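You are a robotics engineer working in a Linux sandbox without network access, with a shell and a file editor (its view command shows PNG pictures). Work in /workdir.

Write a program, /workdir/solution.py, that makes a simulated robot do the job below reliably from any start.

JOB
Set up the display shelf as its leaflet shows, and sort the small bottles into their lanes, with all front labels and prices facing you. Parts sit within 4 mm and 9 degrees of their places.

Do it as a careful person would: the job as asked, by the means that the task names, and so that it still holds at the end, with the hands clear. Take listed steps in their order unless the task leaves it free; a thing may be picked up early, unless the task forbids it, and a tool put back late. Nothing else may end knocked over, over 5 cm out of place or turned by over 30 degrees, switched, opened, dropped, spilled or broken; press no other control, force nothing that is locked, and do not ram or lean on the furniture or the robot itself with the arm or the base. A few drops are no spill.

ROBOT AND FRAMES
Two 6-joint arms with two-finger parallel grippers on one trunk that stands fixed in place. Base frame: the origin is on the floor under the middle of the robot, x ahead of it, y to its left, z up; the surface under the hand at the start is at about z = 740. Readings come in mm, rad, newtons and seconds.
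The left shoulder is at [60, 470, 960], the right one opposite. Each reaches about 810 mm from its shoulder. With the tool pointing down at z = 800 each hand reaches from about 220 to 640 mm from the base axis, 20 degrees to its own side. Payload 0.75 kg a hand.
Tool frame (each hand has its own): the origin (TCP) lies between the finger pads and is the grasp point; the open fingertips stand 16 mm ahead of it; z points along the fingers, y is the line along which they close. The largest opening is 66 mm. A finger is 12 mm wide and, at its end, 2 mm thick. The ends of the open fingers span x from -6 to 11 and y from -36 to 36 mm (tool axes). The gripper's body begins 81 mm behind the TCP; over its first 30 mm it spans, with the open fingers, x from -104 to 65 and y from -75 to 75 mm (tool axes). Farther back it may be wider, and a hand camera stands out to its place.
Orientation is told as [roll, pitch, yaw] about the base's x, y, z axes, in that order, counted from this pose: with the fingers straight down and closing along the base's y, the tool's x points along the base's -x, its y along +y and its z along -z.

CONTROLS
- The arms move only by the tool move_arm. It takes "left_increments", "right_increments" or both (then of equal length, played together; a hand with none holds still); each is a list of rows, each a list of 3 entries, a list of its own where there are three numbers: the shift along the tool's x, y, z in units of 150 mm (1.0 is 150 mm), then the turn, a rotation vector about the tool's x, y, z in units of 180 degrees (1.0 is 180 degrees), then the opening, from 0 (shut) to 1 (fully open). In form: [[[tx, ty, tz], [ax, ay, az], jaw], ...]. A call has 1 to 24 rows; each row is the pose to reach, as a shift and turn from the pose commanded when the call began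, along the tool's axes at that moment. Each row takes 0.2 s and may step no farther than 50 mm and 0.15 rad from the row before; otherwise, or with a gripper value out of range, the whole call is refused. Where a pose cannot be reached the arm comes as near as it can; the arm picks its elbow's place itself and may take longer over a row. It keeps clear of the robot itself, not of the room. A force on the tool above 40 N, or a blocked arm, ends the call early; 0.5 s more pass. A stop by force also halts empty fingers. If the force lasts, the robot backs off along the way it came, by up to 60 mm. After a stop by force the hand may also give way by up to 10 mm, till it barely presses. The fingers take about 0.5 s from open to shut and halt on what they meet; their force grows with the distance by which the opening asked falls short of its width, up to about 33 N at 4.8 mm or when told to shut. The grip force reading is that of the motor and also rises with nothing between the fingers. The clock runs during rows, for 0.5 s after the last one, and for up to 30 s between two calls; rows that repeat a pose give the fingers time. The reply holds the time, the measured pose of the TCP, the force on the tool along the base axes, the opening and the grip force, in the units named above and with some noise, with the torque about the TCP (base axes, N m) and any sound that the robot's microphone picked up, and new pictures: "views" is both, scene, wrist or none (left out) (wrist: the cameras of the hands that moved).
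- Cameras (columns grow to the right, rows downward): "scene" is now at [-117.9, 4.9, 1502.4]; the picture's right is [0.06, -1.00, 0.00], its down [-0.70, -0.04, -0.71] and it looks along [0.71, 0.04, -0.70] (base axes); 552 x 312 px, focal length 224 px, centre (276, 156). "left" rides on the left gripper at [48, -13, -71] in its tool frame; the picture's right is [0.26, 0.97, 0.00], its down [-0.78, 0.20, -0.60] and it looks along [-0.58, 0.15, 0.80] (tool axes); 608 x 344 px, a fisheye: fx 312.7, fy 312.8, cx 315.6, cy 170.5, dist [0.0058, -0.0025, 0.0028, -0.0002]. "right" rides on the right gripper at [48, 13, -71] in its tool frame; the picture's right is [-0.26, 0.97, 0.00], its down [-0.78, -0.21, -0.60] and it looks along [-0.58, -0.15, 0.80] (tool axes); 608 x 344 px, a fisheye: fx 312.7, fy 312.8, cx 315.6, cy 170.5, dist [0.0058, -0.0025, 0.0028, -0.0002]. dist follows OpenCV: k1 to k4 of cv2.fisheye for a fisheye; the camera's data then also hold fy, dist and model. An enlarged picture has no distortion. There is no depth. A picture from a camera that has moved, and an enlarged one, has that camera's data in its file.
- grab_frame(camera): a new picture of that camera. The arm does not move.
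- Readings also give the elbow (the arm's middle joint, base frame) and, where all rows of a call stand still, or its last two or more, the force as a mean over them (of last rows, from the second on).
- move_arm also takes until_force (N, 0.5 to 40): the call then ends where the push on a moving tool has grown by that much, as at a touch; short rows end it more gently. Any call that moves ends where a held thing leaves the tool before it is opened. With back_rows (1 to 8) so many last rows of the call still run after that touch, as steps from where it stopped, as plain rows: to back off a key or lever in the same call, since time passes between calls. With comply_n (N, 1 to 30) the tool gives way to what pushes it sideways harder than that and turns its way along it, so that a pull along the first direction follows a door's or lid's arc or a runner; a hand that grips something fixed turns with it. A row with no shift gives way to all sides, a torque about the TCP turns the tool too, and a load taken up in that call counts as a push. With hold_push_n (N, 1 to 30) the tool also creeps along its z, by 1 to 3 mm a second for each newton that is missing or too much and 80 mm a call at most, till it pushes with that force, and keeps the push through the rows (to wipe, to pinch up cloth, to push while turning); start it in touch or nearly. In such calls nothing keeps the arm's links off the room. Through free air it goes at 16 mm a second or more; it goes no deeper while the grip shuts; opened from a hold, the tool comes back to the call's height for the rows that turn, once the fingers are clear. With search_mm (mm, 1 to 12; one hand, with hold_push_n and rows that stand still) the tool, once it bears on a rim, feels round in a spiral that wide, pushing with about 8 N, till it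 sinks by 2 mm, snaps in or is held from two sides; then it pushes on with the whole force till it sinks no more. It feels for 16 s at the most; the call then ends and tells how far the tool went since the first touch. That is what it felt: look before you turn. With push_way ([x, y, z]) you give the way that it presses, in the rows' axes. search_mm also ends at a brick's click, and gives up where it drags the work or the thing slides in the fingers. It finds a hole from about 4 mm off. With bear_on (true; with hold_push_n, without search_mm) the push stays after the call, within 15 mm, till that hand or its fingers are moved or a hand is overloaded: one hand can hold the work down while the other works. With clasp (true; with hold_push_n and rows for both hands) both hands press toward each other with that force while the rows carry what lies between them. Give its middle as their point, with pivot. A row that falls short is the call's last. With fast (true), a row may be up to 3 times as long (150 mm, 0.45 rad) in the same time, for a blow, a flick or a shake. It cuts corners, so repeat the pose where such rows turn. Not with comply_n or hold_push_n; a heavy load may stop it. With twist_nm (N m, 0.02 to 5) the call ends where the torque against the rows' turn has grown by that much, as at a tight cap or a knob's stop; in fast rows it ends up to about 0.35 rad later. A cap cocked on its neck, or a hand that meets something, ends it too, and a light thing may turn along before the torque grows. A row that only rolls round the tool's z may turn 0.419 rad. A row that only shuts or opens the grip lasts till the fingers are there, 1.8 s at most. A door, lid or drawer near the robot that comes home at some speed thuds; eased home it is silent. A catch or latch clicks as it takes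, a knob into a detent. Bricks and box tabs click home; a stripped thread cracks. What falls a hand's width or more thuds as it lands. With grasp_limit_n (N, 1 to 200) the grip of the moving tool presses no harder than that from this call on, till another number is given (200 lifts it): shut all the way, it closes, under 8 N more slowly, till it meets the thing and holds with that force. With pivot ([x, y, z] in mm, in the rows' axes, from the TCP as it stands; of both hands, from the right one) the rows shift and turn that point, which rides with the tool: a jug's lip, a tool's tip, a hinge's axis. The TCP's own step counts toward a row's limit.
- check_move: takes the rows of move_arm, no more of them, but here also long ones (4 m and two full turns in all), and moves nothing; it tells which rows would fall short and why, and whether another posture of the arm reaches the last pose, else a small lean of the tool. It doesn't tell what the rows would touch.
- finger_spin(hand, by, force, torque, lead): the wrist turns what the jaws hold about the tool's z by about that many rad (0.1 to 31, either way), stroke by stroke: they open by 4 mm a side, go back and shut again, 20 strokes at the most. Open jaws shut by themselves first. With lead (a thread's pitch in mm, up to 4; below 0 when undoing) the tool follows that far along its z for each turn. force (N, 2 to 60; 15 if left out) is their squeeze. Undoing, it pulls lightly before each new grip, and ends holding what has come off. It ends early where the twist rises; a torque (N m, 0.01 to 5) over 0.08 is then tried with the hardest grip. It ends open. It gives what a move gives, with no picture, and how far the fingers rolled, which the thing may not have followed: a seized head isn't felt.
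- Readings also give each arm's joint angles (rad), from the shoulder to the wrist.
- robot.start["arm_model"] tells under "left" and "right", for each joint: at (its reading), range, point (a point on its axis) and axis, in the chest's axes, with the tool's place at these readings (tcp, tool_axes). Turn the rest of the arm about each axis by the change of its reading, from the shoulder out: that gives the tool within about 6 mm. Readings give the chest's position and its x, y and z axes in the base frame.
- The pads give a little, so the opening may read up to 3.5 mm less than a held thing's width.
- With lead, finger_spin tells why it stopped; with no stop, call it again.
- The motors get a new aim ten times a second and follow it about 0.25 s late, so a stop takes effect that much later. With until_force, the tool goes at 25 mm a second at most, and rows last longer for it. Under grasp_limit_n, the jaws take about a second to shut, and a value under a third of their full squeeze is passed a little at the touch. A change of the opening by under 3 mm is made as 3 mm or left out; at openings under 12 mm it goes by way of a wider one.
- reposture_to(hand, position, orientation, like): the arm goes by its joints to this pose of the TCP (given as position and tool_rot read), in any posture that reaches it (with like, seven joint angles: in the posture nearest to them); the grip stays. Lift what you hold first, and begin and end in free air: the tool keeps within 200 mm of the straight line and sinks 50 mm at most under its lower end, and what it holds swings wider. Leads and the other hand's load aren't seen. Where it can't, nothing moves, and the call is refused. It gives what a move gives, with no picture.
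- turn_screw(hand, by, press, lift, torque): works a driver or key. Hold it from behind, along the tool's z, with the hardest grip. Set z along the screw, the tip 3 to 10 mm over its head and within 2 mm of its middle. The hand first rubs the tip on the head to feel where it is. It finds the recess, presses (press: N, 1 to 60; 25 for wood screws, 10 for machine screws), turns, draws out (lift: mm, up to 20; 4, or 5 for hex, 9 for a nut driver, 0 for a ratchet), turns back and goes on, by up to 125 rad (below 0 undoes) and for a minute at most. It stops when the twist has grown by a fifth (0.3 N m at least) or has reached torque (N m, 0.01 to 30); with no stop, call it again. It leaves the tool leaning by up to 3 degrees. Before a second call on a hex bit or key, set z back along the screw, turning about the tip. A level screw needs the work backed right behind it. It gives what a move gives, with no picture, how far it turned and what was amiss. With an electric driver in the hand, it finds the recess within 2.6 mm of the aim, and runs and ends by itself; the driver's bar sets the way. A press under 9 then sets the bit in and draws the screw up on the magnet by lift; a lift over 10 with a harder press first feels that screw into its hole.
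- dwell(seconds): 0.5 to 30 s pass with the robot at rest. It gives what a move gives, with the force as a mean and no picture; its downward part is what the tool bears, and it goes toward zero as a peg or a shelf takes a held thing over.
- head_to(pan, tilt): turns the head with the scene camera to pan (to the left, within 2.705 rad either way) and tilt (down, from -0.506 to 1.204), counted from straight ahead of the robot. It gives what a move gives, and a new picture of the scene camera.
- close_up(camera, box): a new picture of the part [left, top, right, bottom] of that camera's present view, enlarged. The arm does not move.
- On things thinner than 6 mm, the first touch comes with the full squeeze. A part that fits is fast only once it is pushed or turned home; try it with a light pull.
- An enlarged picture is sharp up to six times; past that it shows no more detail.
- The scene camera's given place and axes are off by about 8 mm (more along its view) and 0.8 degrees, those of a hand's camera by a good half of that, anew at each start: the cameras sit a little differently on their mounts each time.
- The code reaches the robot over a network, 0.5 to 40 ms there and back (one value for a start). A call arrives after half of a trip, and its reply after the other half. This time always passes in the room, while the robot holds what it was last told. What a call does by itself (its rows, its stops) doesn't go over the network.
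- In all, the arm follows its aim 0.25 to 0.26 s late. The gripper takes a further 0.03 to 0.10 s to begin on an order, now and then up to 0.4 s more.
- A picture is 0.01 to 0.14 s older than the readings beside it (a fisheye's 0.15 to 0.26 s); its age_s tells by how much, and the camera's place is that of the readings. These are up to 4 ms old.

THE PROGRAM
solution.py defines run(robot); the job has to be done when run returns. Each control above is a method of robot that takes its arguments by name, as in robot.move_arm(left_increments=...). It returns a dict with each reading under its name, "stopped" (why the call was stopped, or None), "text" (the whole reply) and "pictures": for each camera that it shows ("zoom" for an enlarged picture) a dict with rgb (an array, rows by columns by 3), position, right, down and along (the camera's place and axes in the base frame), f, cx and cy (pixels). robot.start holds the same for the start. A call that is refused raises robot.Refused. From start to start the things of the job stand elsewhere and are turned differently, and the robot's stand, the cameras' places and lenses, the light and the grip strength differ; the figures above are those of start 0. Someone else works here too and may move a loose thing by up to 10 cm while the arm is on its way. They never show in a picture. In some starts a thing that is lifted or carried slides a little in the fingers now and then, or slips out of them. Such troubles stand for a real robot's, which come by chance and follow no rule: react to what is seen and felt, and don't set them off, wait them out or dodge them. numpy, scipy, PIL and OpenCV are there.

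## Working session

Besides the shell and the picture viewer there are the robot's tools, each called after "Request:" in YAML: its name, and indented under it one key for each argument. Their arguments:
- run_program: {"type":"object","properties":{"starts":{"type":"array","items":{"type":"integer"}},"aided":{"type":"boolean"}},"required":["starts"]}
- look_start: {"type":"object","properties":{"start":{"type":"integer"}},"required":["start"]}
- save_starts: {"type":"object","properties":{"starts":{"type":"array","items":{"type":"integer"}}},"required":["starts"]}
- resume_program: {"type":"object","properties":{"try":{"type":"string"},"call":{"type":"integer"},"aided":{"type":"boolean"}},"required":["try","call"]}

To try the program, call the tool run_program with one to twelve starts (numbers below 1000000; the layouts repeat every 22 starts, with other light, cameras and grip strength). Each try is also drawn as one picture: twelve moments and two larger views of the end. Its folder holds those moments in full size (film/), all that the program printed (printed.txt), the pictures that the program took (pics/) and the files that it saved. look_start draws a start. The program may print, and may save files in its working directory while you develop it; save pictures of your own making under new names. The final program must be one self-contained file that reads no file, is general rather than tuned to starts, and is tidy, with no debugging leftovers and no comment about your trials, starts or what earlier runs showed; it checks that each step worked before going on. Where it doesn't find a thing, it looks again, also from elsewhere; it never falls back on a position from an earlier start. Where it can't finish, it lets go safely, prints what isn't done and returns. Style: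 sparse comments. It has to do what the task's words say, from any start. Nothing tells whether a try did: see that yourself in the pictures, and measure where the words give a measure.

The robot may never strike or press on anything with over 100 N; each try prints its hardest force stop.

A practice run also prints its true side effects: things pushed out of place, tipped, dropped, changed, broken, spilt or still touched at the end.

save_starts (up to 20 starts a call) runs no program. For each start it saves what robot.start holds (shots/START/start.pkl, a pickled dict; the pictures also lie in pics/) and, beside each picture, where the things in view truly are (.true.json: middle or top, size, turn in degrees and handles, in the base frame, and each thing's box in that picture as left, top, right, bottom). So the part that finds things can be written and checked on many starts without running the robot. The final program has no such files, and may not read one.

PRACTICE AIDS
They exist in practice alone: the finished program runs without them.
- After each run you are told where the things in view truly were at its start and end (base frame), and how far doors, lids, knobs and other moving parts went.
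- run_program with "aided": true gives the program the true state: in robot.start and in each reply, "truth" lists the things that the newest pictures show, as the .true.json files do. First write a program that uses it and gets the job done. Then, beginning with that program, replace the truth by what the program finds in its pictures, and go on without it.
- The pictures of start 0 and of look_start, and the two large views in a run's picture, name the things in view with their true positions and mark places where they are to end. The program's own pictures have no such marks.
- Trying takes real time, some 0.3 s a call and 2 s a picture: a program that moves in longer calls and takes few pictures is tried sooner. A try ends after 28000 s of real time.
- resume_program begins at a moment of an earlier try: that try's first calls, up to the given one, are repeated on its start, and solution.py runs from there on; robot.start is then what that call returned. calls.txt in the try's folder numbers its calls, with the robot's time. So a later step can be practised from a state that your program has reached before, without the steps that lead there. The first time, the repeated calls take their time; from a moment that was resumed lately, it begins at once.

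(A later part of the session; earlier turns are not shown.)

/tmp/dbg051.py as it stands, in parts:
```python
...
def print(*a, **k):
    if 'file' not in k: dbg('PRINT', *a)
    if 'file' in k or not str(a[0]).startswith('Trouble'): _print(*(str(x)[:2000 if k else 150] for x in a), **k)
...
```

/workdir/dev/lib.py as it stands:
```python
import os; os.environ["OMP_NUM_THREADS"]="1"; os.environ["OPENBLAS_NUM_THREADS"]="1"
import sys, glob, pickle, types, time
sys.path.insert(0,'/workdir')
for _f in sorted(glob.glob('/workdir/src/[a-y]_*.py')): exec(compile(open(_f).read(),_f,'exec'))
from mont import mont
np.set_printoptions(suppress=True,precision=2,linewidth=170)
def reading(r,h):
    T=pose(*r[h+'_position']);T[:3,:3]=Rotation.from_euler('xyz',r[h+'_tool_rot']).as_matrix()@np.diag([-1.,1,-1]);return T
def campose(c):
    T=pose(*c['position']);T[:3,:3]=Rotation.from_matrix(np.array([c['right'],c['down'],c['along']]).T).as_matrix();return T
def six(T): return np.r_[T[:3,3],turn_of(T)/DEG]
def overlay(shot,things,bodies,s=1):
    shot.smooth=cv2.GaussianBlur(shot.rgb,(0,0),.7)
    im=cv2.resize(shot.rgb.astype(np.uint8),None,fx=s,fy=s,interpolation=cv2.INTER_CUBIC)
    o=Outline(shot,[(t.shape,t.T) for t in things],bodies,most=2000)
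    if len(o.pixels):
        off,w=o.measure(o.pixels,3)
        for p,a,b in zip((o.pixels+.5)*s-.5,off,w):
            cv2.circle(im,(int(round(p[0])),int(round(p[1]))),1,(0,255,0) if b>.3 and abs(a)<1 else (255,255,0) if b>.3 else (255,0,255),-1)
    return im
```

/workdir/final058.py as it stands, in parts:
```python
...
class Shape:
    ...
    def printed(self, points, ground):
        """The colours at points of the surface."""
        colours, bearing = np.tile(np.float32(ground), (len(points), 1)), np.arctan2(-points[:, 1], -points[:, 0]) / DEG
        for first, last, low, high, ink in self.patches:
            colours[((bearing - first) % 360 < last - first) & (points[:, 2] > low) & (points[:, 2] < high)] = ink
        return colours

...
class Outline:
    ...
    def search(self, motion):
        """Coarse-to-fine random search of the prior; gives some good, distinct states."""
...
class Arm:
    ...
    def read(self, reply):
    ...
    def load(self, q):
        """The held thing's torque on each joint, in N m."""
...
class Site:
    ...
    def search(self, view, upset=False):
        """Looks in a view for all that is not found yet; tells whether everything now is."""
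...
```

```bash
cd /workdir; cat src/e_plan.py
```

```text
# ---------------------------------------------------------------- planning

@dataclass(eq=False)
class Seat:
    """Where a part can stand: in a holder, or on the table. Its approach is a list of offsets, far to near."""
    holder: Frame
    local: np.ndarray
    approach: list
    play: np.ndarray

    @property
    def T(self):
        return self.at((0, 0, 0))

    def at(self, offset):
        return (np.eye(4) if self.holder is None else self.holder.T) @ pose(*offset) @ self.local

    def turned(self, angle):
        return Seat(self.holder, self.local @ about("z", angle), self.approach, self.play)


def foot_of(part):
    half = part.shape.high[1] if part.kind.flat else 0
    return np.array([(0, half, 0), (0, -half, 0)])


def foot_error(part, seat):
    """How far the ends of a part's foot are from their places, in the seat's axes."""
    return apply(inv(seat.T) @ part.T, foot_of(part)) - foot_of(part)


def hangs_over(part, seat):
    return np.abs(foot_error(part, seat)[:, :2]).max() < 8 and apart(part.T, seat.T)[1] < 12 * DEG


class Relief:
    """The height of what stands on the table, for telling where a hand can be."""
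    CELL, CORNER, SIZE = 2, np.array([100, -760]), np.array([420, 820])

    def __init__(self, things):
        points = np.vstack([apply(thing.T, thing.shape.skin) for thing in things] + [[0, 0, 0]])
        heights = np.full(self.SIZE, TABLE_Z, np.float32)
        np.maximum.at(heights, self.cells(points.T), np.float32(points[:, 2]))
        self.grown = {0: cv2.morphologyEx(heights, cv2.MORPH_CLOSE, np.ones((5, 5)))}

    def cells(self, points):
        return tuple(((points[k] - self.CORNER[k]) / self.CELL).astype(int).clip(0, self.SIZE[k] - 1) for k in (0, 1))

    def under(self, cloud, margin):
        """For each point of a cloud, given as x, y and z, whether all things stay that far from it."""
        if margin not in self.grown:
            disc = cv2.getStructuringElement(cv2.MORPH_ELLIPSE, 2 * [margin // self.CELL * 2 + 1])
            self.grown[margin] = cv2.dilate(self.grown[0], disc) + margin
        return cloud[2] > self.grown[margin][self.cells(cloud)]

    def clears(self, poses, points, margin):
        """For each pose, whether the points that it carries keep the margin."""
        cloud = np.float32(poses[:, :3, :3]) @ np.float32(points.T) + np.float32(poses[:, :3, 3:])
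        return self.under(cloud.transpose(1, 0, 2), margin).all(1)

    def admits(self, arm, poses, points, margin):
        """The same for a hand with its forearm, where the arm can take the pose at all."""
        q, room = arm.solve(poses)
        free = (room > 0) & self.clears(poses, points, margin)
        free[free] = self.clears(poses[free], PALM.skin, margin)
        if free.any():
            fore = poses @ pose(z=-TOOL)
            fore[:, :3, :3] = swung(arm.chain.sense * q[:, 0], q[:, 1] + q[:, 2])
            free[free] = self.clears(fore[free] @ pose(z=-FOREARM), LINK.skin, margin)
        return free


def raised(T, heights):
    return np.array([pose(z=height) @ T for height in heights])


def roadmap(arm, start, goal, level):
    """Poses to pass by: round the start, and scattered along the way, toward the robot and above."""
    rng, ends = np.random.default_rng(2), arm.solve(np.array([start, goal]))[0]
    vias = [pose(*shift) @ start for shift in itertools.product((0, -30, -170), range(-110, 111, 22), (20, 50))]
    for share in rng.uniform(-0.1, 1.1, 120).clip(0, 1):
        via = arm.chain.forward(ends[0] + share * (ends[1] - ends[0]))[2]
        if level:
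            via = about("z", yaw_of(via @ inv(goal))) @ goal
        via[:3, 3] = start[:3, 3] + share * (goal - start)[:3, 3] + rng.uniform((-240, -90, 10), (30, 90, 220))
        vias.append(via)
    return vias


def find_path(arm, start, goal, points, relief, margin, level=False):
    """Straight moves from above the start to above the goal, by a best-first search that checks its edges late."""
    heights, back = np.arange(0, 226, 15), 0.35 * unit((arm.shoulder - start)[:2, 3])
    slanted = [pose(*back * height, height) @ start for height in heights[2:7]]
    nodes = np.vstack([raised(start, heights), raised(goal, heights), roadmap(arm, start, goal, level), slanted])
    rise, drop = np.full((2, len(nodes)), np.inf)
    rise[:len(heights)] = drop[len(heights):2 * len(heights)] = heights + 60 * (heights > 0)
    if arm.held:
        rise[-len(slanted):] = heights[2:7] + 800
    usable = relief.admits(arm, nodes, points, margin)
    nodes, rise, drop = nodes[usable], rise[usable], drop[usable]
    if np.isinf(rise.min(initial=np.inf) + drop.min(initial=np.inf)):
        return None
    q, (distance, angle) = arm.solve(nodes)[0], apart(nodes[:, None], nodes)
    length = distance + 130 * angle
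    costs = np.where((np.abs(q[:, None] - q).max(2) < 3.6) & (angle < 3), length + 120, np.inf)
    ahead = np.minimum((length + 120 + drop).min(1), drop)
    edges, reached = np.where(np.eye(len(nodes)), rise + ahead, np.inf), {}
    for _ in range(1500):
        last, node = np.unravel_index(edges.argmin(), edges.shape)
        spent, edges[last, node] = edges[last, node] - ahead[node], np.inf
        if np.isinf(spent):
            break
        poses = between(nodes[last], nodes[node], np.linspace(0, 1, int(length[last, node] / 12) + 3))
        if (relief.admits(arm, poses[2::5], points, margin).all() and relief.admits(arm, poses, points, margin).all()
                and np.abs(np.diff(arm.solve(poses)[0], axis=0)).max() < 0.3):
            reached[node] = reached.get(last, []) + [nodes[node]]
            if np.isfinite(drop[node]):
                return reached[node]
            halfway, room = arm.solve(between(nodes[node], nodes, np.full(len(nodes), 0.5)))
            smooth = (room > 0) & (np.abs(halfway - (q + q[node]) / 2).max(1) < 1.2)
            edges[node] = np.where(smooth, spent + costs[node] + ahead, np.inf)
            edges[:, list(reached)] = np.inf
    return None


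def approach_opening(kind, grasp=np.eye(4)):
    return kind.thickness + (11 + 2 * round(abs(grasp[0, 3])) if kind.flat else 24)


def reach_costs(arm, leeway, T, grasps, heights):
    """What each grasp costs at a pose, by the room that it leaves the joints there and on the way up."""
    room = np.array([arm.solve(lifted @ grasps)[1] for lifted in raised(T, heights)])
    least = room[:2].min(0) + leeway
    return np.where(least > 0.02, 0.1 / np.maximum(least, 0.02), np.inf) + 0.3 * (room < 0).sum(0)


def repeat_costs(arm, hands):
    """A grasp costs more each time that it has been tried."""
    gaps = [apart(hands, earlier) for earlier in arm.picks]
    return sum(0.6 * ((distance < 30) & (angle < 25 * DEG)) for distance, angle in gaps)


def grasp_cost(arm, kind, T, grasp, relief, eye, held=False):
    """The extra cost of a tight spot and of hiding the part from an eye; infinite if the hand would touch."""
    opening = approach_opening(kind, grasp)
    closing = finger_shape(opening if kind.flat else kind.thickness + 8)
    own = kind.shape.distance(apply(grasp, np.vstack([PALM.skin, closing.skin]))).min()
    poses, fingers = raised(T @ grasp, (0, 20)), finger_shape(opening).skin
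    for margin, cost in ((14, 0), (8, 0.4), (4, 1), (2, 2.5), (0, 5))[:5 if held else 4 * (own > 1.2)]:
        if relief.admits(arm, poses, fingers, margin).all():
            corners = apply(T, kind.shape.corners)
            sights = corners + unit(eye - corners) * np.arange(20, 330, 15)[:, None, None]
            hidden = PALM.distance(apply(inv(poses[0]), sights).reshape(-1, 3)).reshape(-1, 8).min(0) < 0
            return cost + 1.6 * hidden.mean()
    shut = finger_shape(kind.thickness).skin
    return 12 if held and relief.admits(arm, pose(z=4) @ poses, shut, 0).all() else np.inf


def carry_path(arm, kind, start, hold, seat, relief, margin):
    points = np.vstack([finger_shape(kind.thickness).skin, apply(inv(hold), kind.shape.skin)])
    return find_path(arm, start, seat.at(seat.approach[0]) @ hold, points, relief, margin, level=True)


@dataclass
class Hop:
    """One hand's carry or drag of a part to a seat, or its raising of a fallen bottle into a hold."""
    part: Frame
    arm: Arm
    grasp: np.ndarray
    seat: Seat
    cost: float
    hold: np.ndarray = None


def swing(T, grasp, hold):
    """The stages of a fallen bottle on its way up round its foot: its poses, and the hand's on it."""
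    shares = np.linspace(0, 1, 5)
    return between(T, pose(z=10) @ upright(T), shares), between(grasp, hold, shares)


def plan_raising(arms, part, relief, eye):
    """The cheapest grasp of a fallen bottle's cap that closes about level, so that it can turn between the pads."""
    kind, hops = part.kind, []
    for arm, spin, tilt, depth in itertools.product(arms, range(0, 360, 15), range(-135, 136, 15), (1, -3)):
        grasp, *holds = cap_grasps(kind.cap, itertools.product([spin], (tilt, -35, -20, 0, 20, 35, 50))) @ pose(z=depth)
        _, slant, down, _ = (part.T @ grasp)[2]
        if abs(slant) > 0.6 or down > -0.55:
            continue
        cost = grasp_cost(arm, kind, part.T, grasp, relief, eye) + repeat_costs(arm, part.T @ grasp)
        for hold in holds if np.isfinite(cost) else []:
            hands = np.matmul(*swing(part.T, grasp, hold))
            q, room = arm.solve(np.vstack([raised(hands[0], [60]), hands, raised(hands[-1], [30])]))
            if (room.min() > 0.02 and np.abs(np.diff(q, axis=0)).max() < 0.8
                    and relief.admits(arm, hands[1:], finger_shape(kind.thickness).skin, 4).all()):
                strain = 0.1 / room.min() + 6 * slant ** 2 + 2 * apart(grasp, hold)[1] - depth / 3
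                hops.append(Hop(part, arm, grasp, None, cost + strain, hold))
    return cheapest(hops)


def plan_dragging(arms, part, relief):
    """The shortest pull by its body that brings a fallen bottle's cap into the open."""
    skin, fingers, hops = part.shape.skin, finger_shape(FULL_OPENING).skin, []
    exposed = skin[relief.under(apply(pose(z=6) @ part.T, skin).T, 2)]
    moves = np.array([pose(x, y) @ about("z", angle * DEG) for angle in range(-60, 61, 20)
                      for x, y in itertools.product(range(-100, 101, 20), repeat=2) if x or y])
    lengths = np.dot((0.01, 1), apart(moves, np.eye(4)))
    for arm, height, turn in itertools.product(arms, (20, 45, 70), (0, np.pi)):
        heading = about("z", np.arctan2(part.T[1, 2], part.T[0, 2]) + turn)
        hand = pose(*apply(part.T, (0, 0, height)) + (0, 0, 7)) @ heading @ DOWN
        grasp = inv(part.T) @ hand
        ends = hand @ moves @ inv(grasp)
        roomy = relief.clears(pose(z=60) @ ends, part.kind.cap[None], 70) & relief.clears(pose(z=14) @ ends, skin, 8)
        for k in sorted(np.flatnonzero(roomy), key=lengths.item)[:40]:
            way = np.vstack([between(hand, hand @ moves[k], np.linspace(0, 1, 7)), raised(hand, [50])])
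            if (relief.admits(arm, way, fingers, 6).all() and np.ptp(arm.solve(way)[0], axis=0).max() < 1.6
                    and relief.clears(pose(z=6) @ way @ inv(grasp), exposed, 0).all()):
                cost = 6 + lengths[k] + repeat_costs(arm, hand) + abs(height - 45) / 50
                hops.append(Hop(part, arm, grasp, Seat(None, ends[k], [], None), cost))
                break
    return cheapest(hops)


def cheapest(hops):
    return min(filter(None, hops), key=lambda hop: hop.cost, default=None)


def plan_hop(arms, part, goals, relays, relief, eye):
    """The first hop of the cheapest way to one of the goals, with up to two changes of grip on relay seats.

    A table holds the cost of each grasp of each arm at each place; an entry is checked once a best way uses it.
    """
    kind, seats, held = part.kind, [None] + goals + relays, [arm.held is part for arm in arms]
    present = [inv(part.local) if any(held) else kind.holds[0]]
    grasps, holds = np.vstack([kind.grasps, present]), np.vstack([kind.holds, present])
    places = [(part.T, grasps, (0, 30) if kind.flat else (0, 48))]
    places += [(seat.T, holds, (0, seat.approach[0][2])) for seat in seats[1:]]
    leeway = np.r_[0 * kind.costs, 0.02]
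    costs = np.r_[kind.costs / 2, 0] + [[reach_costs(arm, leeway, *place) for arm in arms] for place in places]
    for side, arm in enumerate(arms):
        costs[0, side] += repeat_costs(arm, part.T @ grasps)
    if any(held):
        costs[0] = np.inf
    costs[0, :, -1] = np.where(held, 0, np.inf)
    costs, anew = costs.reshape(len(places), -1), np.tile(np.r_[0 * kind.costs, np.inf], len(arms))
    detours = np.array([apart(T, part.T)[0] + apart(T, goals[0].T)[0] for T, _, _ in places]) / 500
    checked, tried = np.isinf(costs) | (costs == 0), 0
    while tried < 25:
        holding, stages = [costs[0]], []
        for _ in range(3):
            stages.append((holding[-1] + costs).min(1) + detours + 4)
            holding.append((stages[-1][:, None] + costs)[1 + len(goals):].min(0, initial=np.inf) + anew)
        totals = np.array(stages)[:, 1:1 + len(goals)]
        if np.isinf(totals.min()):
            break
        last, place = np.add(np.unravel_index(totals.argmin(), totals.shape), (0, 1))
        used = []
        for stage in range(last, -1, -1):
            choice = (holding[stage] + costs[place]).argmin()
            used.append((place, choice))
            place = stage and (stages[stage - 1] + costs[:, choice])[1 + len(goals):].argmin() + 1 + len(goals)
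            used.append((place, choice))
        place, choice = next((pair for pair in used[::-1] if not checked[pair]), used[-2])
        side, k = divmod(choice, len(grasps))
        T, poses, _ = places[place]
        if not checked[place, choice]:
            same = choice - k + np.flatnonzero((poses == poses[k]).all((1, 2)))
            costs[place, same] += grasp_cost(arms[side], kind, T, poses[k], relief, eye, anew[choice] > 0)
            checked[place, same] = True
        elif (hangs_over(part, seats[place]) or
              carry_path(arms[side], kind, part.T @ grasps[k], holds[k], seats[place], relief, 8 if any(held) else 12)):
            return Hop(part, arms[side], grasps[k], seats[place], totals.min())
        elif any(held):
            costs[place, choice], tried = np.inf, tried + 1
        else:
            costs[0, np.tile(apart(grasps, grasps[k])[1] < 20 * DEG, len(arms))] += 0.4
            costs[0, choice], tried = np.inf, tried + 1
    return None
```

View /workdir/m.png

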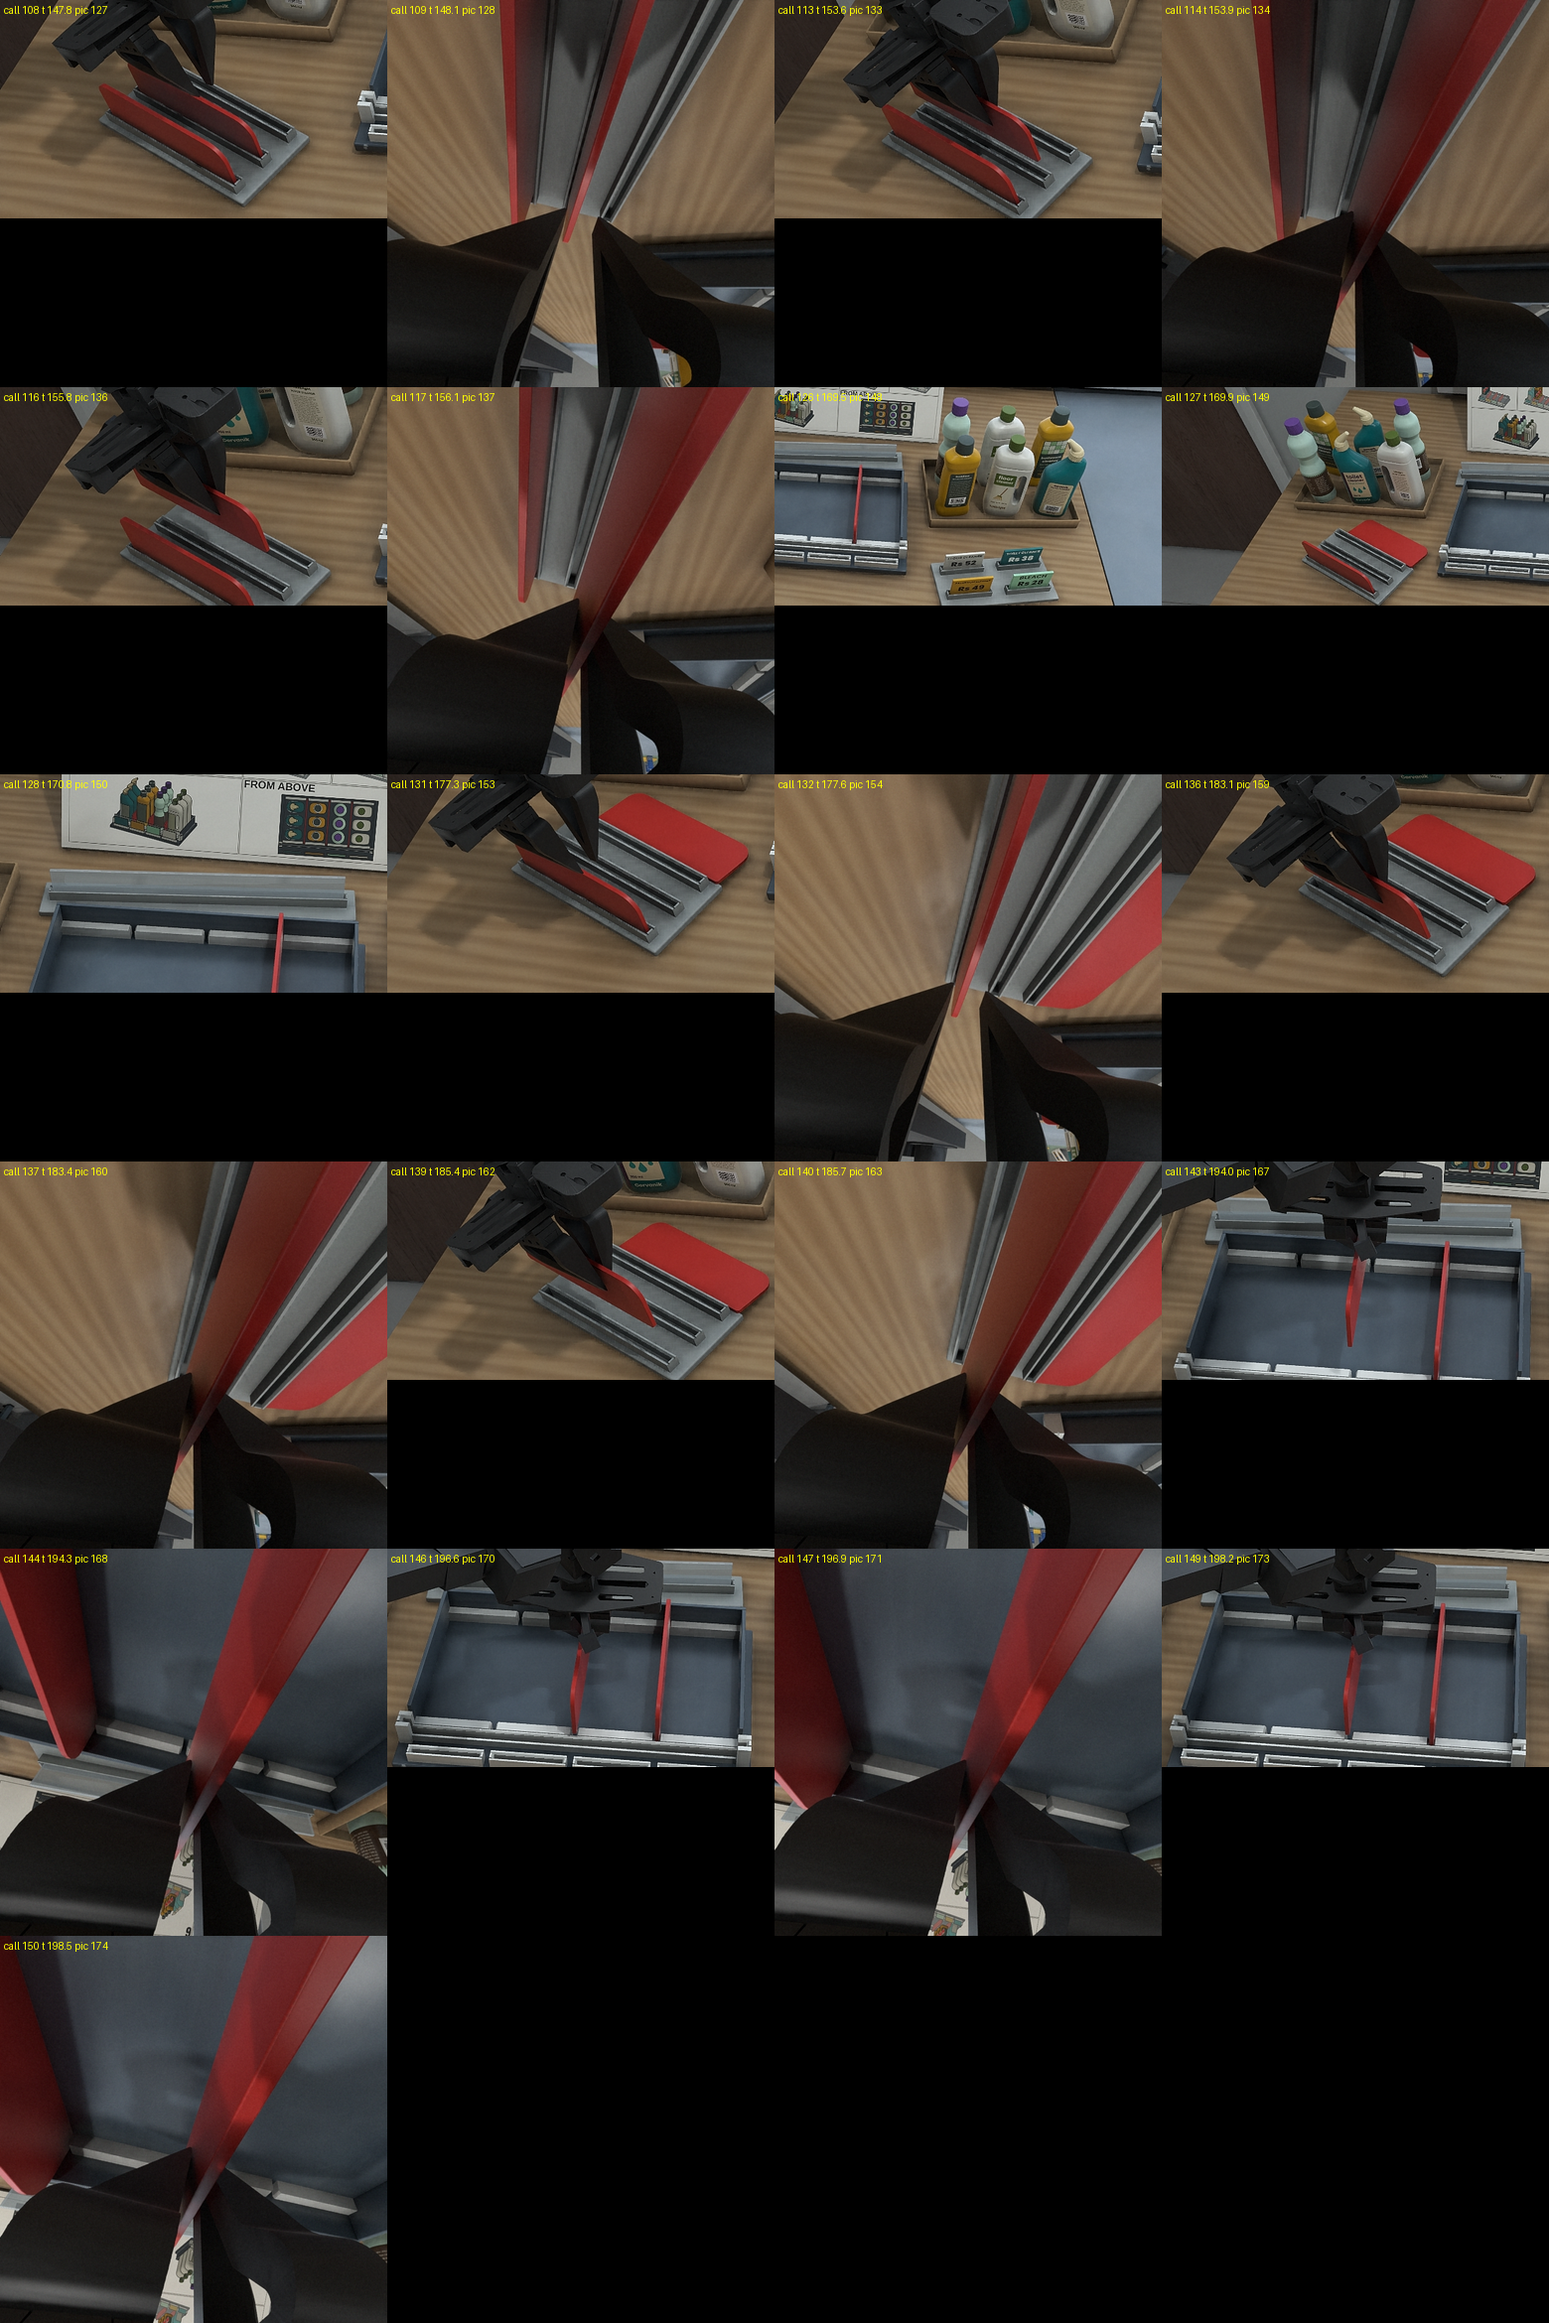

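```bash
cd /workdir; ls runs | wc -l; df -h . | tail -1; python3 - <<'EOF'
import glob,os,re
rows=[]
for r in sorted(glob.glob('runs/*')):
    if not os.path.exists(r+'/calls.txt'): continue
    L=open(r+'/calls.txt').read().strip().split('\n')
    ev=[]
    if os.path.exists(r+'/log.txt'):
        last=None
        for l in open(r+'/log.txt'):
            m=re.search(r'PICK (?:FALLEN )?\w+ ([a-z ]+)',l)
            if m: last=m.group(1).strip()
            if 'TEXT' in l and 'left the tool' in l: ev.append((l.split(']')[0][1:],last))
    elif os.path.exists(r+'/printed.txt'):
        ev=[('?','?') for l in open(r+'/printed.txt') if 'left the tool' in l]
    rows.append((r[5:],len(L),ev))
print(len(rows), sum(n>700 for _,n,_ in rows), sum(n>350 for _,n,_ in rows))
for r,n,ev in rows:
    if ev: print(r,n,ev)
EOF
```

```text
175
/dev/vda        252G   20G   62G  25% /
175 94 109
018_start145 972 [('742 925', 'bathroom cleaner'), ('891 1104', 'bleach')]
019_start168 720 [('502 620', 'toilet cleaner')]
019_start174 1118 [('709 850', 'bleach')]
021_start168 507 [('?', '?')]
022_start165 1093 [('664 823', 'bathroom cleaner'), ('764 942', 'bathroom cleaner')]
022_start177 1133 [('623 769', 'bathroom cleaner'), ('647 795', 'bathroom cleaner'), ('745 908', 'bathroom cleaner')]
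022_start181 1131 [('887 1120', 'floor cleaner'), ('1021 1263', 'floor cleaner')]
023_start220 1092 [('1031 1281', 'floor cleaner')]
023_start223 784 [('525 662', 'toilet cleaner')]
024_start3 123 [('113 185', 'toilet cleaner')]
025_start14 479 [('208 300', 'bathroom cleaner')]
027_start2 469 [('245 324', 'bathroom cleaner')]
028_start1 426 [('346 444', 'bathroom cleaner')]
028_start5 357 [('158 205', 'toilet cleaner')]
029_start8 824 [('350 479', 'bathroom cleaner'), ('796 1078', 'floor cleaner')]
030_start243 1134 [('1017 1191', 'floor cleaner'), ('1051 1232', 'floor cleaner')]
032_start256 1085 [('?', '?')]
032_start257 1231 [('?', '?')]
035_start261 1178 [('499 597', 'toilet cleaner')]
037_start265 1648 [('616 731', 'bathroom cleaner')]
038_start279 1205 [('?', '?'), ('?', '?'), ('?', '?')]
038_start282 1192 [('?', '?')]
038_start286 1224 [('?', '?')]
039_start290 871 [('?', '?')]
039_start293 1201 [('?', '?'), ('?', '?')]
051_start308 1197 [('558 728', 'toilet cleaner'), ('1023 1326', 'floor cleaner')]
051_start312 476 [('211 271', 'front guard')]
051_start320 1205 [('454 564', 'toilet cleaner'), ('849 1079', 'bleach')]
058_start330 1078 [('?', '?')]
059_start345 1192 [('?', '?'), ('?', '?')]
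059_start348 250 [('?', '?')]
```

```bash
cd /workdir; cat src/c_wide.py; sed -n 1,276p src/a_geom.py
```

```text
# ---------------------------------------------------------------- finding things anywhere on the table

def likeness(rgb, colour, leeway=1.0):
    wanted = log_colour(np.asarray(colour, np.float32))
    miss = log_colour(rgb) - wanted
    tint = miss.std(-1) / (0.045 + 0.3 * wanted.std(-1))
    return np.exp(-0.5 * (tint ** 2 + (miss.mean(-1) / 0.4) ** 2) / leeway ** 2)


def balanced(rgb):
    """The picture as it would be with the table in its usual colour."""
    sample, gain = rgb[::4, ::4].reshape(-1, 3), np.ones(3)
    for leeway in (0.6, 0.5, 0.4, 0.4, 0.4):
        gain = WOOD / np.average(sample + 1, axis=0, weights=likeness(sample * gain, WOOD, leeway) + 1e-9)
    return (rgb * gain.clip(0.55, 1.8)).astype(np.float32)


def detect(shot, shape, rests, most):
    """Places on the table where the picture has the edges of a shape in one of its resting poses, best first."""
    eye, stress = shot.camera.T, np.float32(np.eye(3) - 0.2)
    ray = eye[:3, :3] @ np.r_[(shot.size / 2 - shot.centre) / shot.f, 1]
    middle = (eye[:3, 3] + ray * (TABLE_Z - eye[2, 3]) / min(ray[2], -0.3)).clip((350, -250, 0), (520, 370, 0))
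    grid = np.mgrid[160:860:5, -650:800:5, 0:1].reshape(3, -1).T
    grid = grid[shot.inside(shot.pixels(apply(inv(eye), grid + (0, 0, TABLE_Z))))]
    width = 3 * shot.f / norm(eye[:3, 3] - middle - (0, 0, TABLE_Z))
    tone, found = cv2.GaussianBlur(log_colour(shot.rgb) @ stress, (0, 0), width / 2), []
    for rest in rests:
        body = [(shape, pose(*middle) @ rest)]
        outline = Outline(shot, body, body, gap=2.0, most=200)
        if len(outline.points) < 14 or not len(grid):
            continue
        change, places = np.float32(outline.expected(width, slice(None))[0] @ stress), grid
        change /= norm(change, axis=1, keepdims=True) + 0.1
        for count, kept in ((14, 6000), (45, 500), (200, 100)):
            pixels = shot.pixels(outline.points[:count, None] + (places - middle) @ eye[:3, :3]).astype(np.float32)
            side = np.float32(outline.normals[:count, None] * width)
            step = shot.colours(pixels + side, tone) - shot.colours(pixels - side, tone)
            strength = np.sqrt(step ** 2 @ np.ones(3, np.float32) + 0.02)
            scores = ((step @ change[:count, :, None])[..., 0] / strength).mean(0)
            order = np.argsort(-scores)[:kept]
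            places = places[order]
        found += [(score, pose(*place) @ rest) for score, place in zip(scores[order], places)]
    chosen = []
    for score, T in sorted(found, key=lambda entry: -entry[0]):
        if len(chosen) < most and all(norm(T[:2, 3] - other[:2, 3]) > 25 for _, other in chosen):
            chosen.append((score, T))
    return chosen
"""Sets up the display shelf: dividers, front guard, price tickets, then the bottles lane by lane.

Solid models of all things are fitted to the edges in enlarged pictures. The fits feed one joint
estimate of the things, the cameras and the arms' errors, on which every move is planned and checked.
Units are mm and rad; poses are 4 x 4 matrices.
"""
import functools
import itertools
import time
from dataclasses import dataclass

import cv2
import numpy as np
from scipy.ndimage import distance_transform_edt
from scipy.optimize import linear_sum_assignment
from scipy.spatial.transform import Rotation

DEG = np.pi / 180
TABLE_Z = 740.0
inv = np.linalg.inv
norm = np.linalg.norm


class Trouble(Exception):
    """A step did not work."""


# ---------------------------------------------------------------- poses

def pose(x=0.0, y=0.0, z=0.0, turn=(0.0, 0.0, 0.0)):
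    T = np.eye(4)
    T[:3, :3] = cv2.Rodrigues(np.array(turn, float))[0]
    T[:3, 3] = x, y, z
    return T


def about(axis, angle):
    return pose(turn=np.eye(3)["xyz".index(axis)] * angle)


def twist(d):
    return pose(*d[:3], turn=d[3:])


def turn_of(T):
    return Rotation.from_matrix(T[..., :3, :3]).as_rotvec()


def yaw_of(T):
    return np.arctan2(T[..., 1, 0] - T[..., 0, 1], T[..., 0, 0] + T[..., 1, 1])


def apply(T, points):
    return np.asarray(points) @ T[:3, :3].T + T[:3, 3]


def unit(v):
    return v / np.maximum(norm(v, axis=-1, keepdims=True), 1e-9)


def adjoint(T):
    A = np.zeros((6, 6))
    A[:3, :3] = A[3:, 3:] = T[:3, :3]
    A[:3, 3:] = np.cross(T[:3, 3], T[:3, :3], axis=0)
    return A


def between(A, B, shares):
    poses, shares = np.tile(A, (len(shares), 1, 1)), np.c_[shares]
    poses[:, :3, :3] = A[:3, :3] @ Rotation.from_rotvec(shares * turn_of(inv(A) @ B)).as_matrix()
    poses[:, :3, 3] += shares * (B - A)[..., :3, 3]
    return poses


def lean_of(T):
    return np.arccos(np.clip(T[2, 2], -1, 1))


def upright(T):
    return pose(*T[:3, 3], turn=unit(np.cross(T[:3, 2], (0, 0, 1))) * lean_of(T)) @ pose(*-T[:3, 3]) @ T


def apart(A, B):
    """The distance and the angle between poses."""
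    cosine = ((A[..., :3, :3] * B[..., :3, :3]).sum((-1, -2)) - 1) / 2
    return norm(A[..., :3, 3] - B[..., :3, 3], axis=-1), np.arccos(np.clip(cosine, -1, 1))


# ---------------------------------------------------------------- joint estimate

class Belief:
    """An error-state Kalman filter over a tree of frames."""

    def __init__(self):
        self.cov = np.zeros((0, 0))
        self.frames = []

    def add(self, frame, sigma):
        first = len(self.cov)
        self.cov = np.pad(self.cov, (0, len(sigma)))
        self.cov[first:, first:] = np.diag(np.square(sigma))
        self.frames.append(frame)
        return slice(first, len(self.cov))

    def save(self):
        return self.cov.copy(), [(frame, frame.local, frame.parent) for frame in self.frames]

    def restore(self, saved):
        self.cov, self.frames = saved[0].copy(), [frame for frame, _, _ in saved[1]]
        for frame, local, parent in saved[1]:
            frame.local, frame.parent = local, parent

    def shift(self, step):
        for frame in self.frames:
            frame.nudge(step[frame.span])

    def basis(self, rows):
        """The state's directions, of unit prior variance, that these rows can tell apart."""
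        cross = self.cov @ rows.T
        values, vectors = np.linalg.eigh(rows @ cross)
        keep = values > 1e-6
        return cross @ vectors[:, keep] / np.sqrt(values[keep])

    def observe(self, rows, misses, sigma):
        cross = self.cov @ rows.T
        gain = cross @ inv(rows @ cross + np.diag(np.square(sigma)))
        self.cov -= gain @ cross.T
        self.cov = (self.cov + self.cov.T) / 2
        self.shift(gain @ misses)


def spread(x, y, z, roll, pitch, yaw):
    """Standard deviations of a pose, from mm and degrees."""
    return np.array([x, y, z, roll * DEG, pitch * DEG, yaw * DEG])


class Frame:
    """An uncertain pose, relative to a parent frame or to the room."""

    def __init__(self, belief, local, sigma, parent=None, shape=None, name=""):
        self.belief, self.local, self.parent, self.shape, self.name = belief, local, parent, shape, name
        self.span = belief.add(self, sigma)

    @property
    def T(self):
        return self.local if self.parent is None else self.parent.T @ self.local

    def jacobian(self):
        J = np.zeros((6, len(self.belief.cov))) if self.parent is None else self.parent.jacobian()
        J[:, self.span] += adjoint(self.T)
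        return J

    def nudge(self, step):
        self.local = self.local @ twist(step)

    def loosen(self, sigma, centre=np.eye(4)):
        A = adjoint(centre)
        self.belief.cov[self.span, self.span] += A @ np.diag(np.square(sigma)) @ A.T

    def reset(self, local, sigma, parent=None):
        self.local, self.parent = local, parent
        self.belief.cov[self.span] = self.belief.cov[:, self.span] = 0
        self.loosen(sigma)

    def spin(self, angle):
        A, cov = adjoint(about("z", -angle)), self.belief.cov
        self.local = self.local @ about("z", angle)
        cov[self.span] = A @ cov[self.span]
        cov[:, self.span] = cov[:, self.span] @ A.T

    def rows_against(self, other):
        """How this frame's pose, relative to another and in its own axes, follows from the state."""
        return adjoint(inv(self.T)) @ (self.jacobian() - (0 if other is None else other.jacobian()))

    def pin(self, other, local, sigma):
        """Takes in that this frame stands at a pose relative to another, as a slot or a floor makes it."""
        miss = inv(self.T) @ (local if other is None else other.T @ local)
        self.belief.observe(self.rows_against(other), np.r_[miss[:3, 3], turn_of(miss)], sigma)


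# ---------------------------------------------------------------- solids

class Shape:
    """Convex solids and their edges, lofted through stacks of polygons: (rings, colour) pairs.

    A loft without a colour is a rough one: it only hides what lies behind it. Labels have crisp edges and
    lettering has none; both are (from, to: degrees round from the front, low, high, colour). Slack is how
    far the real edges may be off, and shading how far the log brightness of its faces may.
    """

    def __init__(self, *lofts, labels=(), lettering=(), slack=0.15, shading=0.0):
        self.lofts, self.solids, self.patches = lofts, [], [*labels, *lettering]
        self.slack, self.shading = slack, shading
        edges, painted, boxes = [], [], []
        for rings, colour in lofts:
            rings = np.array(rings, float)
            ahead, mid = np.roll(rings, -1, 1), rings.mean(1)
            lid = unit(np.cross(rings - mid[:, None], ahead - mid[:, None]).sum(1))
            sense = np.sign(lid[0] @ (mid[-1] - mid[0]))
            lid *= sense
            side = sense * unit(np.cross(ahead[1:] - rings[:-1], rings[1:] - ahead[:-1]))
            for k, normals in enumerate(side):
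                corners = rings[k:k + 2].reshape(-1, 3)
                normals = np.vstack([normals, -lid[k], lid[k + 1]])
                self.solids.append((normals, (corners @ normals.T).max(0), colour))
                boxes.append(list(itertools.product(*zip(corners.min(0), corners.max(0)))))
            ends = np.ones_like(side[:1])
            faces = np.vstack([-lid[0] * ends, side, lid[-1] * ends])
            edges.append(np.vstack([np.stack([rings, ahead, faces[:-1], faces[1:]], 2),
                                    np.stack([rings[:-1], rings[1:], side, np.roll(side, 1, 1)], 2)]).reshape(-1, 4, 3))
            painted += [colour is not None] * len(edges[-1])
        edges = np.vstack(edges)
        self.boxes = np.array(boxes)
        self.low, self.high = self.boxes.min((0, 1)), self.boxes.max((0, 1))
        self.corners = np.array(list(itertools.product(*zip(self.low, self.high))))
        most = max(len(offsets) for _, offsets, _ in self.solids)
        self.planes = np.stack([np.resize(np.c_[solid[:2]], (most, 4)) for solid in self.solids], 1)
        self.edges = np.vstack([edges[painted]] + [self.border(*label[:4]) for label in labels])
        self.creases = (self.edges[:, 2] * self.edges[:, 3]).sum(1) < 0.6
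        self.creases[sum(painted):] = True

    def skin(self):
        """Points all over the surface."""
        points = []
        for rings, colour in self.lofts:
            rings, gap = np.array(rings, float), 14 if colour is None else 8
            rings = np.vstack([0 * rings[:1] + rings[0].mean(0), rings, 0 * rings[:1] + rings[-1].mean(0)])
            for lower, upper in zip(rings, rings[1:]):
                band = np.linspace(lower, upper, int(norm(upper - lower, axis=1).max() / gap) + 2).transpose(1, 0, 2)
                points += [np.linspace(a, b, int(norm(b - a, axis=1).max() / gap) + 1, endpoint=False).reshape(-1, 3)
                           for a, b in zip(band, np.roll(band, -1, 0))]
        return np.unique(np.vstack(points).round(), axis=0)

    def border(self, first, last, low, high):
        bearings = np.linspace(first, last, (last - first) // 15 + 2) * DEG
        out = np.c_[-np.cos(bearings), -np.sin(bearings), 0 * bearings]
        out, hubs = np.vstack([out, out[::-1]]), np.repeat([(0, 0, low), (0, 0, high)], len(out), 0)
        probes = hubs + np.arange(0.1, 40, 0.2)[:, None, None] * out
        points = hubs + out * 0.2 * (self.distance(probes.reshape(-1, 3)) < 0).reshape(-1, len(out), 1).sum(0)
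        return np.stack([points, np.roll(points, -1, 0), out, out], 1)

    def printed(self, points, ground):
        """The colours at points of the surface."""
        colours, bearing = np.tile(np.float32(ground), (len(points), 1)), np.arctan2(-points[:, 1], -points[:, 0]) / DEG
        for first, last, low, high, ink in self.patches:
            colours[((bearing - first) % 360 < last - first) & (points[:, 2] > low) & (points[:, 2] < high)] = ink
        return colours

    def distance(self, points):
        """How far the points are from the surface, at the least."""
        planes = self.planes.astype(np.float32)
        return (planes[..., :3] @ points.T.astype(np.float32) - planes[..., 3:]).max(0).min(0)


def rect(x0, x1, y0, y1, z):
    return [(x0, y0, z), (x1, y0, z), (x1, y1, z), (x0, y1, z)]


def block(x0, x1, y0, y1, z0, z1, colour=None, bevel=None):
    """A box; bevel gives the top's insets on its four sides and the height of the slope."""
    if bevel is None:
        return [rect(x0, x1, y0, y1, z0), rect(x0, x1, y0, y1, z1)], colour
    a, b, c, d, height = bevel
    return [rect(x0, x1, y0, y1, z0), rect(x0, x1, y0, y1, z1 - height),
            rect(x0 + a, x1 - b, y0 + c, y1 - d, z1)], colour


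def moved(lofts, x, y, z=0.0):
    return [(np.array(rings) + (x, y, z), colour) for rings, colour in lofts]


def paired(axis, *lofts):
    mirror = np.where(np.arange(3) == "xyz".index(axis), -1, 1)
    return list(lofts) + [(np.array(rings) * mirror, colour) for rings, colour in lofts]
```

```bash
cd /workdir; cat dev/plansim.py | head -40; cat dev/fromsnap.py | head -40; python3 - <<'EOF'
import pickle,glob
s=pickle.load(open(sorted(glob.glob('/workdir/shots/*/start.pkl'))[0],'rb'))
print(s['arm_model']['left']['range'])
EOF
```

```text
from snap import *
import lib
class Fake:
    def __init__(s,start): s.start=start
    def head_to(s,**k): return dict(pictures={})
def frame2(a,b):
    d=unit((a-b)[:2]); return pose(*b[:2],0)@about('z',np.arctan2(-d[0],d[1]))
_d=pickle.load(open('/workdir/runs/014_start5/snap/581.pkl','rb'))
_R=[(n,T) for n,T in _d['things'] if n in [b.name for b in BOTTLES] and T[1,3]<0]
_a=min(_R,key=lambda e:norm(e[1][:2,3]-(527,-119)))[1];_b=min(_R,key=lambda e:norm(e[1][:2,3]-(530,-207)))[1]
_R=[(n,inv(frame2(_a[:3,3],_b[:3,3]))@T) for n,T in _R]
import json
def build(n,off=(0,0)):
    st=pickle.load(open(f'/workdir/shots/{n}/start.pkl','rb')); job=Job(Fake(st)); s=job.site; B=s.belief
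    tr=json.load(open(glob.glob(f'/workdir/shots/{n}/pics/*scene*.true.json')[0])); tr=tr if isinstance(tr,list) else tr['things']
    P=[pose(*np.add(t['centre'][:2],off),TABLE_Z)@about('z',(t['yaw']+90)*DEG) for t in tr]; c=np.array([T[:3,3] for T in P]); Z=np.zeros(6)
    def fix(name,T,shape): s.fixtures[name]=Frame(B,T,Z,None,shape,name)
    def part(k,T): s.parts.append(Part(B,k,T,Z)); s.parts[-1].doubt=.05
    def at(p,T): T=T.copy();T[:3,3]=p;return T
    for name,T in (('divider stand',P[1]),('guard stand',P[3]),('ticket stand',at(c[4:8].mean(0),P[4]))): fix(name,T,stand_shape(*STANDS[name]))
    for k,T in zip(STOCK[:8],P): part(k,pose(z=STAND_FLOOR)@T)
    for t,T in zip(tr[8:14],P[8:14]): part([b for b in BOTTLES if b.name in t['name']][0],pose(z=4)@T)
    F=frame2(c[14],c[15])
    for nm,T in _R: part(KINDS[nm],F@T)
    L=at(c[8:14].mean(0),frame2(c[8],c[10])); R=at(np.r_[np.mean([p.T[:2,3] for p in s.parts[-6:]],0),TABLE_Z],F)
    fix('tray 1',L,TRAY);fix('tray 2',R,TRAY)
    x=408+45*(n in (0,12,15,18))+off[0]; y=(L[1,3]+R[1,3])/2-15
    fix('shelf',pose(x,y,TABLE_Z),SHELF); fix('leaflet',pose(x+290,c[3,1],TABLE_Z),LEAFLET)
    s.order=[0,1,2,3]; s.bare=np.array(list(itertools.product(range(230,351,20),range(-300,301,20),[TABLE_Z])))
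    job.steps=job.leaflet_steps(); return job
def length(path): return sum(apart(a,b)[0]+130*apart(a,b)[1] for a,b in zip(path,path[1:]))
def sim(n,upto=20,first=0,off=(0,0)):
    job=build(n,off); s=job.site; out=[]; t=time.process_time(); here={a:a.rest for a in s.arms}; tot=0
    for i,step in enumerate(job.steps[:upto]):
        w=''
        for k in range(4*(i>=first)):
            parts=[p for p in job.loose() if p.kind is step.kind]
            hop=job.choose(step,parts)
            if not hop: w+='!!'; break
            a,p=hop.arm,hop.part
from plansim import *
def from_snap(run,i):
    st=pickle.load(open('/workdir/shots/0/start.pkl','rb')); job=Job(Fake(st)); s=job.site; B=s.belief; Z=np.zeros(6)
    d=pickle.load(open(f'/workdir/runs/{run}/snap/{i}.pkl','rb')); fr=[]
    for n,T in d['things']:
        if n in KINDS: s.parts.append(Part(B,KINDS[n],T,Z)); fr.append(s.parts[-1])
        else: s.fixtures[n]=Frame(B,T,Z,None,shape_of(n),n); fr.append(s.fixtures[n])
    for a,(side,T,w,_,held) in zip(s.arms,d['arms']):
        a.hand.q=d['q'][side][0]; a.hand.shape=finger_shape(w); a.width=w
        for _ in range(3): a.hand.pin(None,T,spread(.1,.1,.1,.02,.02,.02))
        if held is not None: p=a.held=fr[held]; p.origin=s.seat_under(p); p.reset(inv(a.hand.T)@p.T,Z,a.hand)
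    s.order=[0,1,2,3]; s.bare=np.array(list(itertools.product(range(230,351,20),range(-300,301,20),[TABLE_Z])))
    job.steps=job.leaflet_steps()
    for st in job.steps: st.part=next((p for p in s.parts if p.kind is st.kind and st.met_by(p,4,8)),None)
    return job
[[-3.05433, 3.05433], [-1.81514, 1.22173], [0.0, 0.0], [0.03491, 3.10669], [-3.05433, 3.05433], [-1.8326, 2.19911], [-3.05433, 3.05433]]
```

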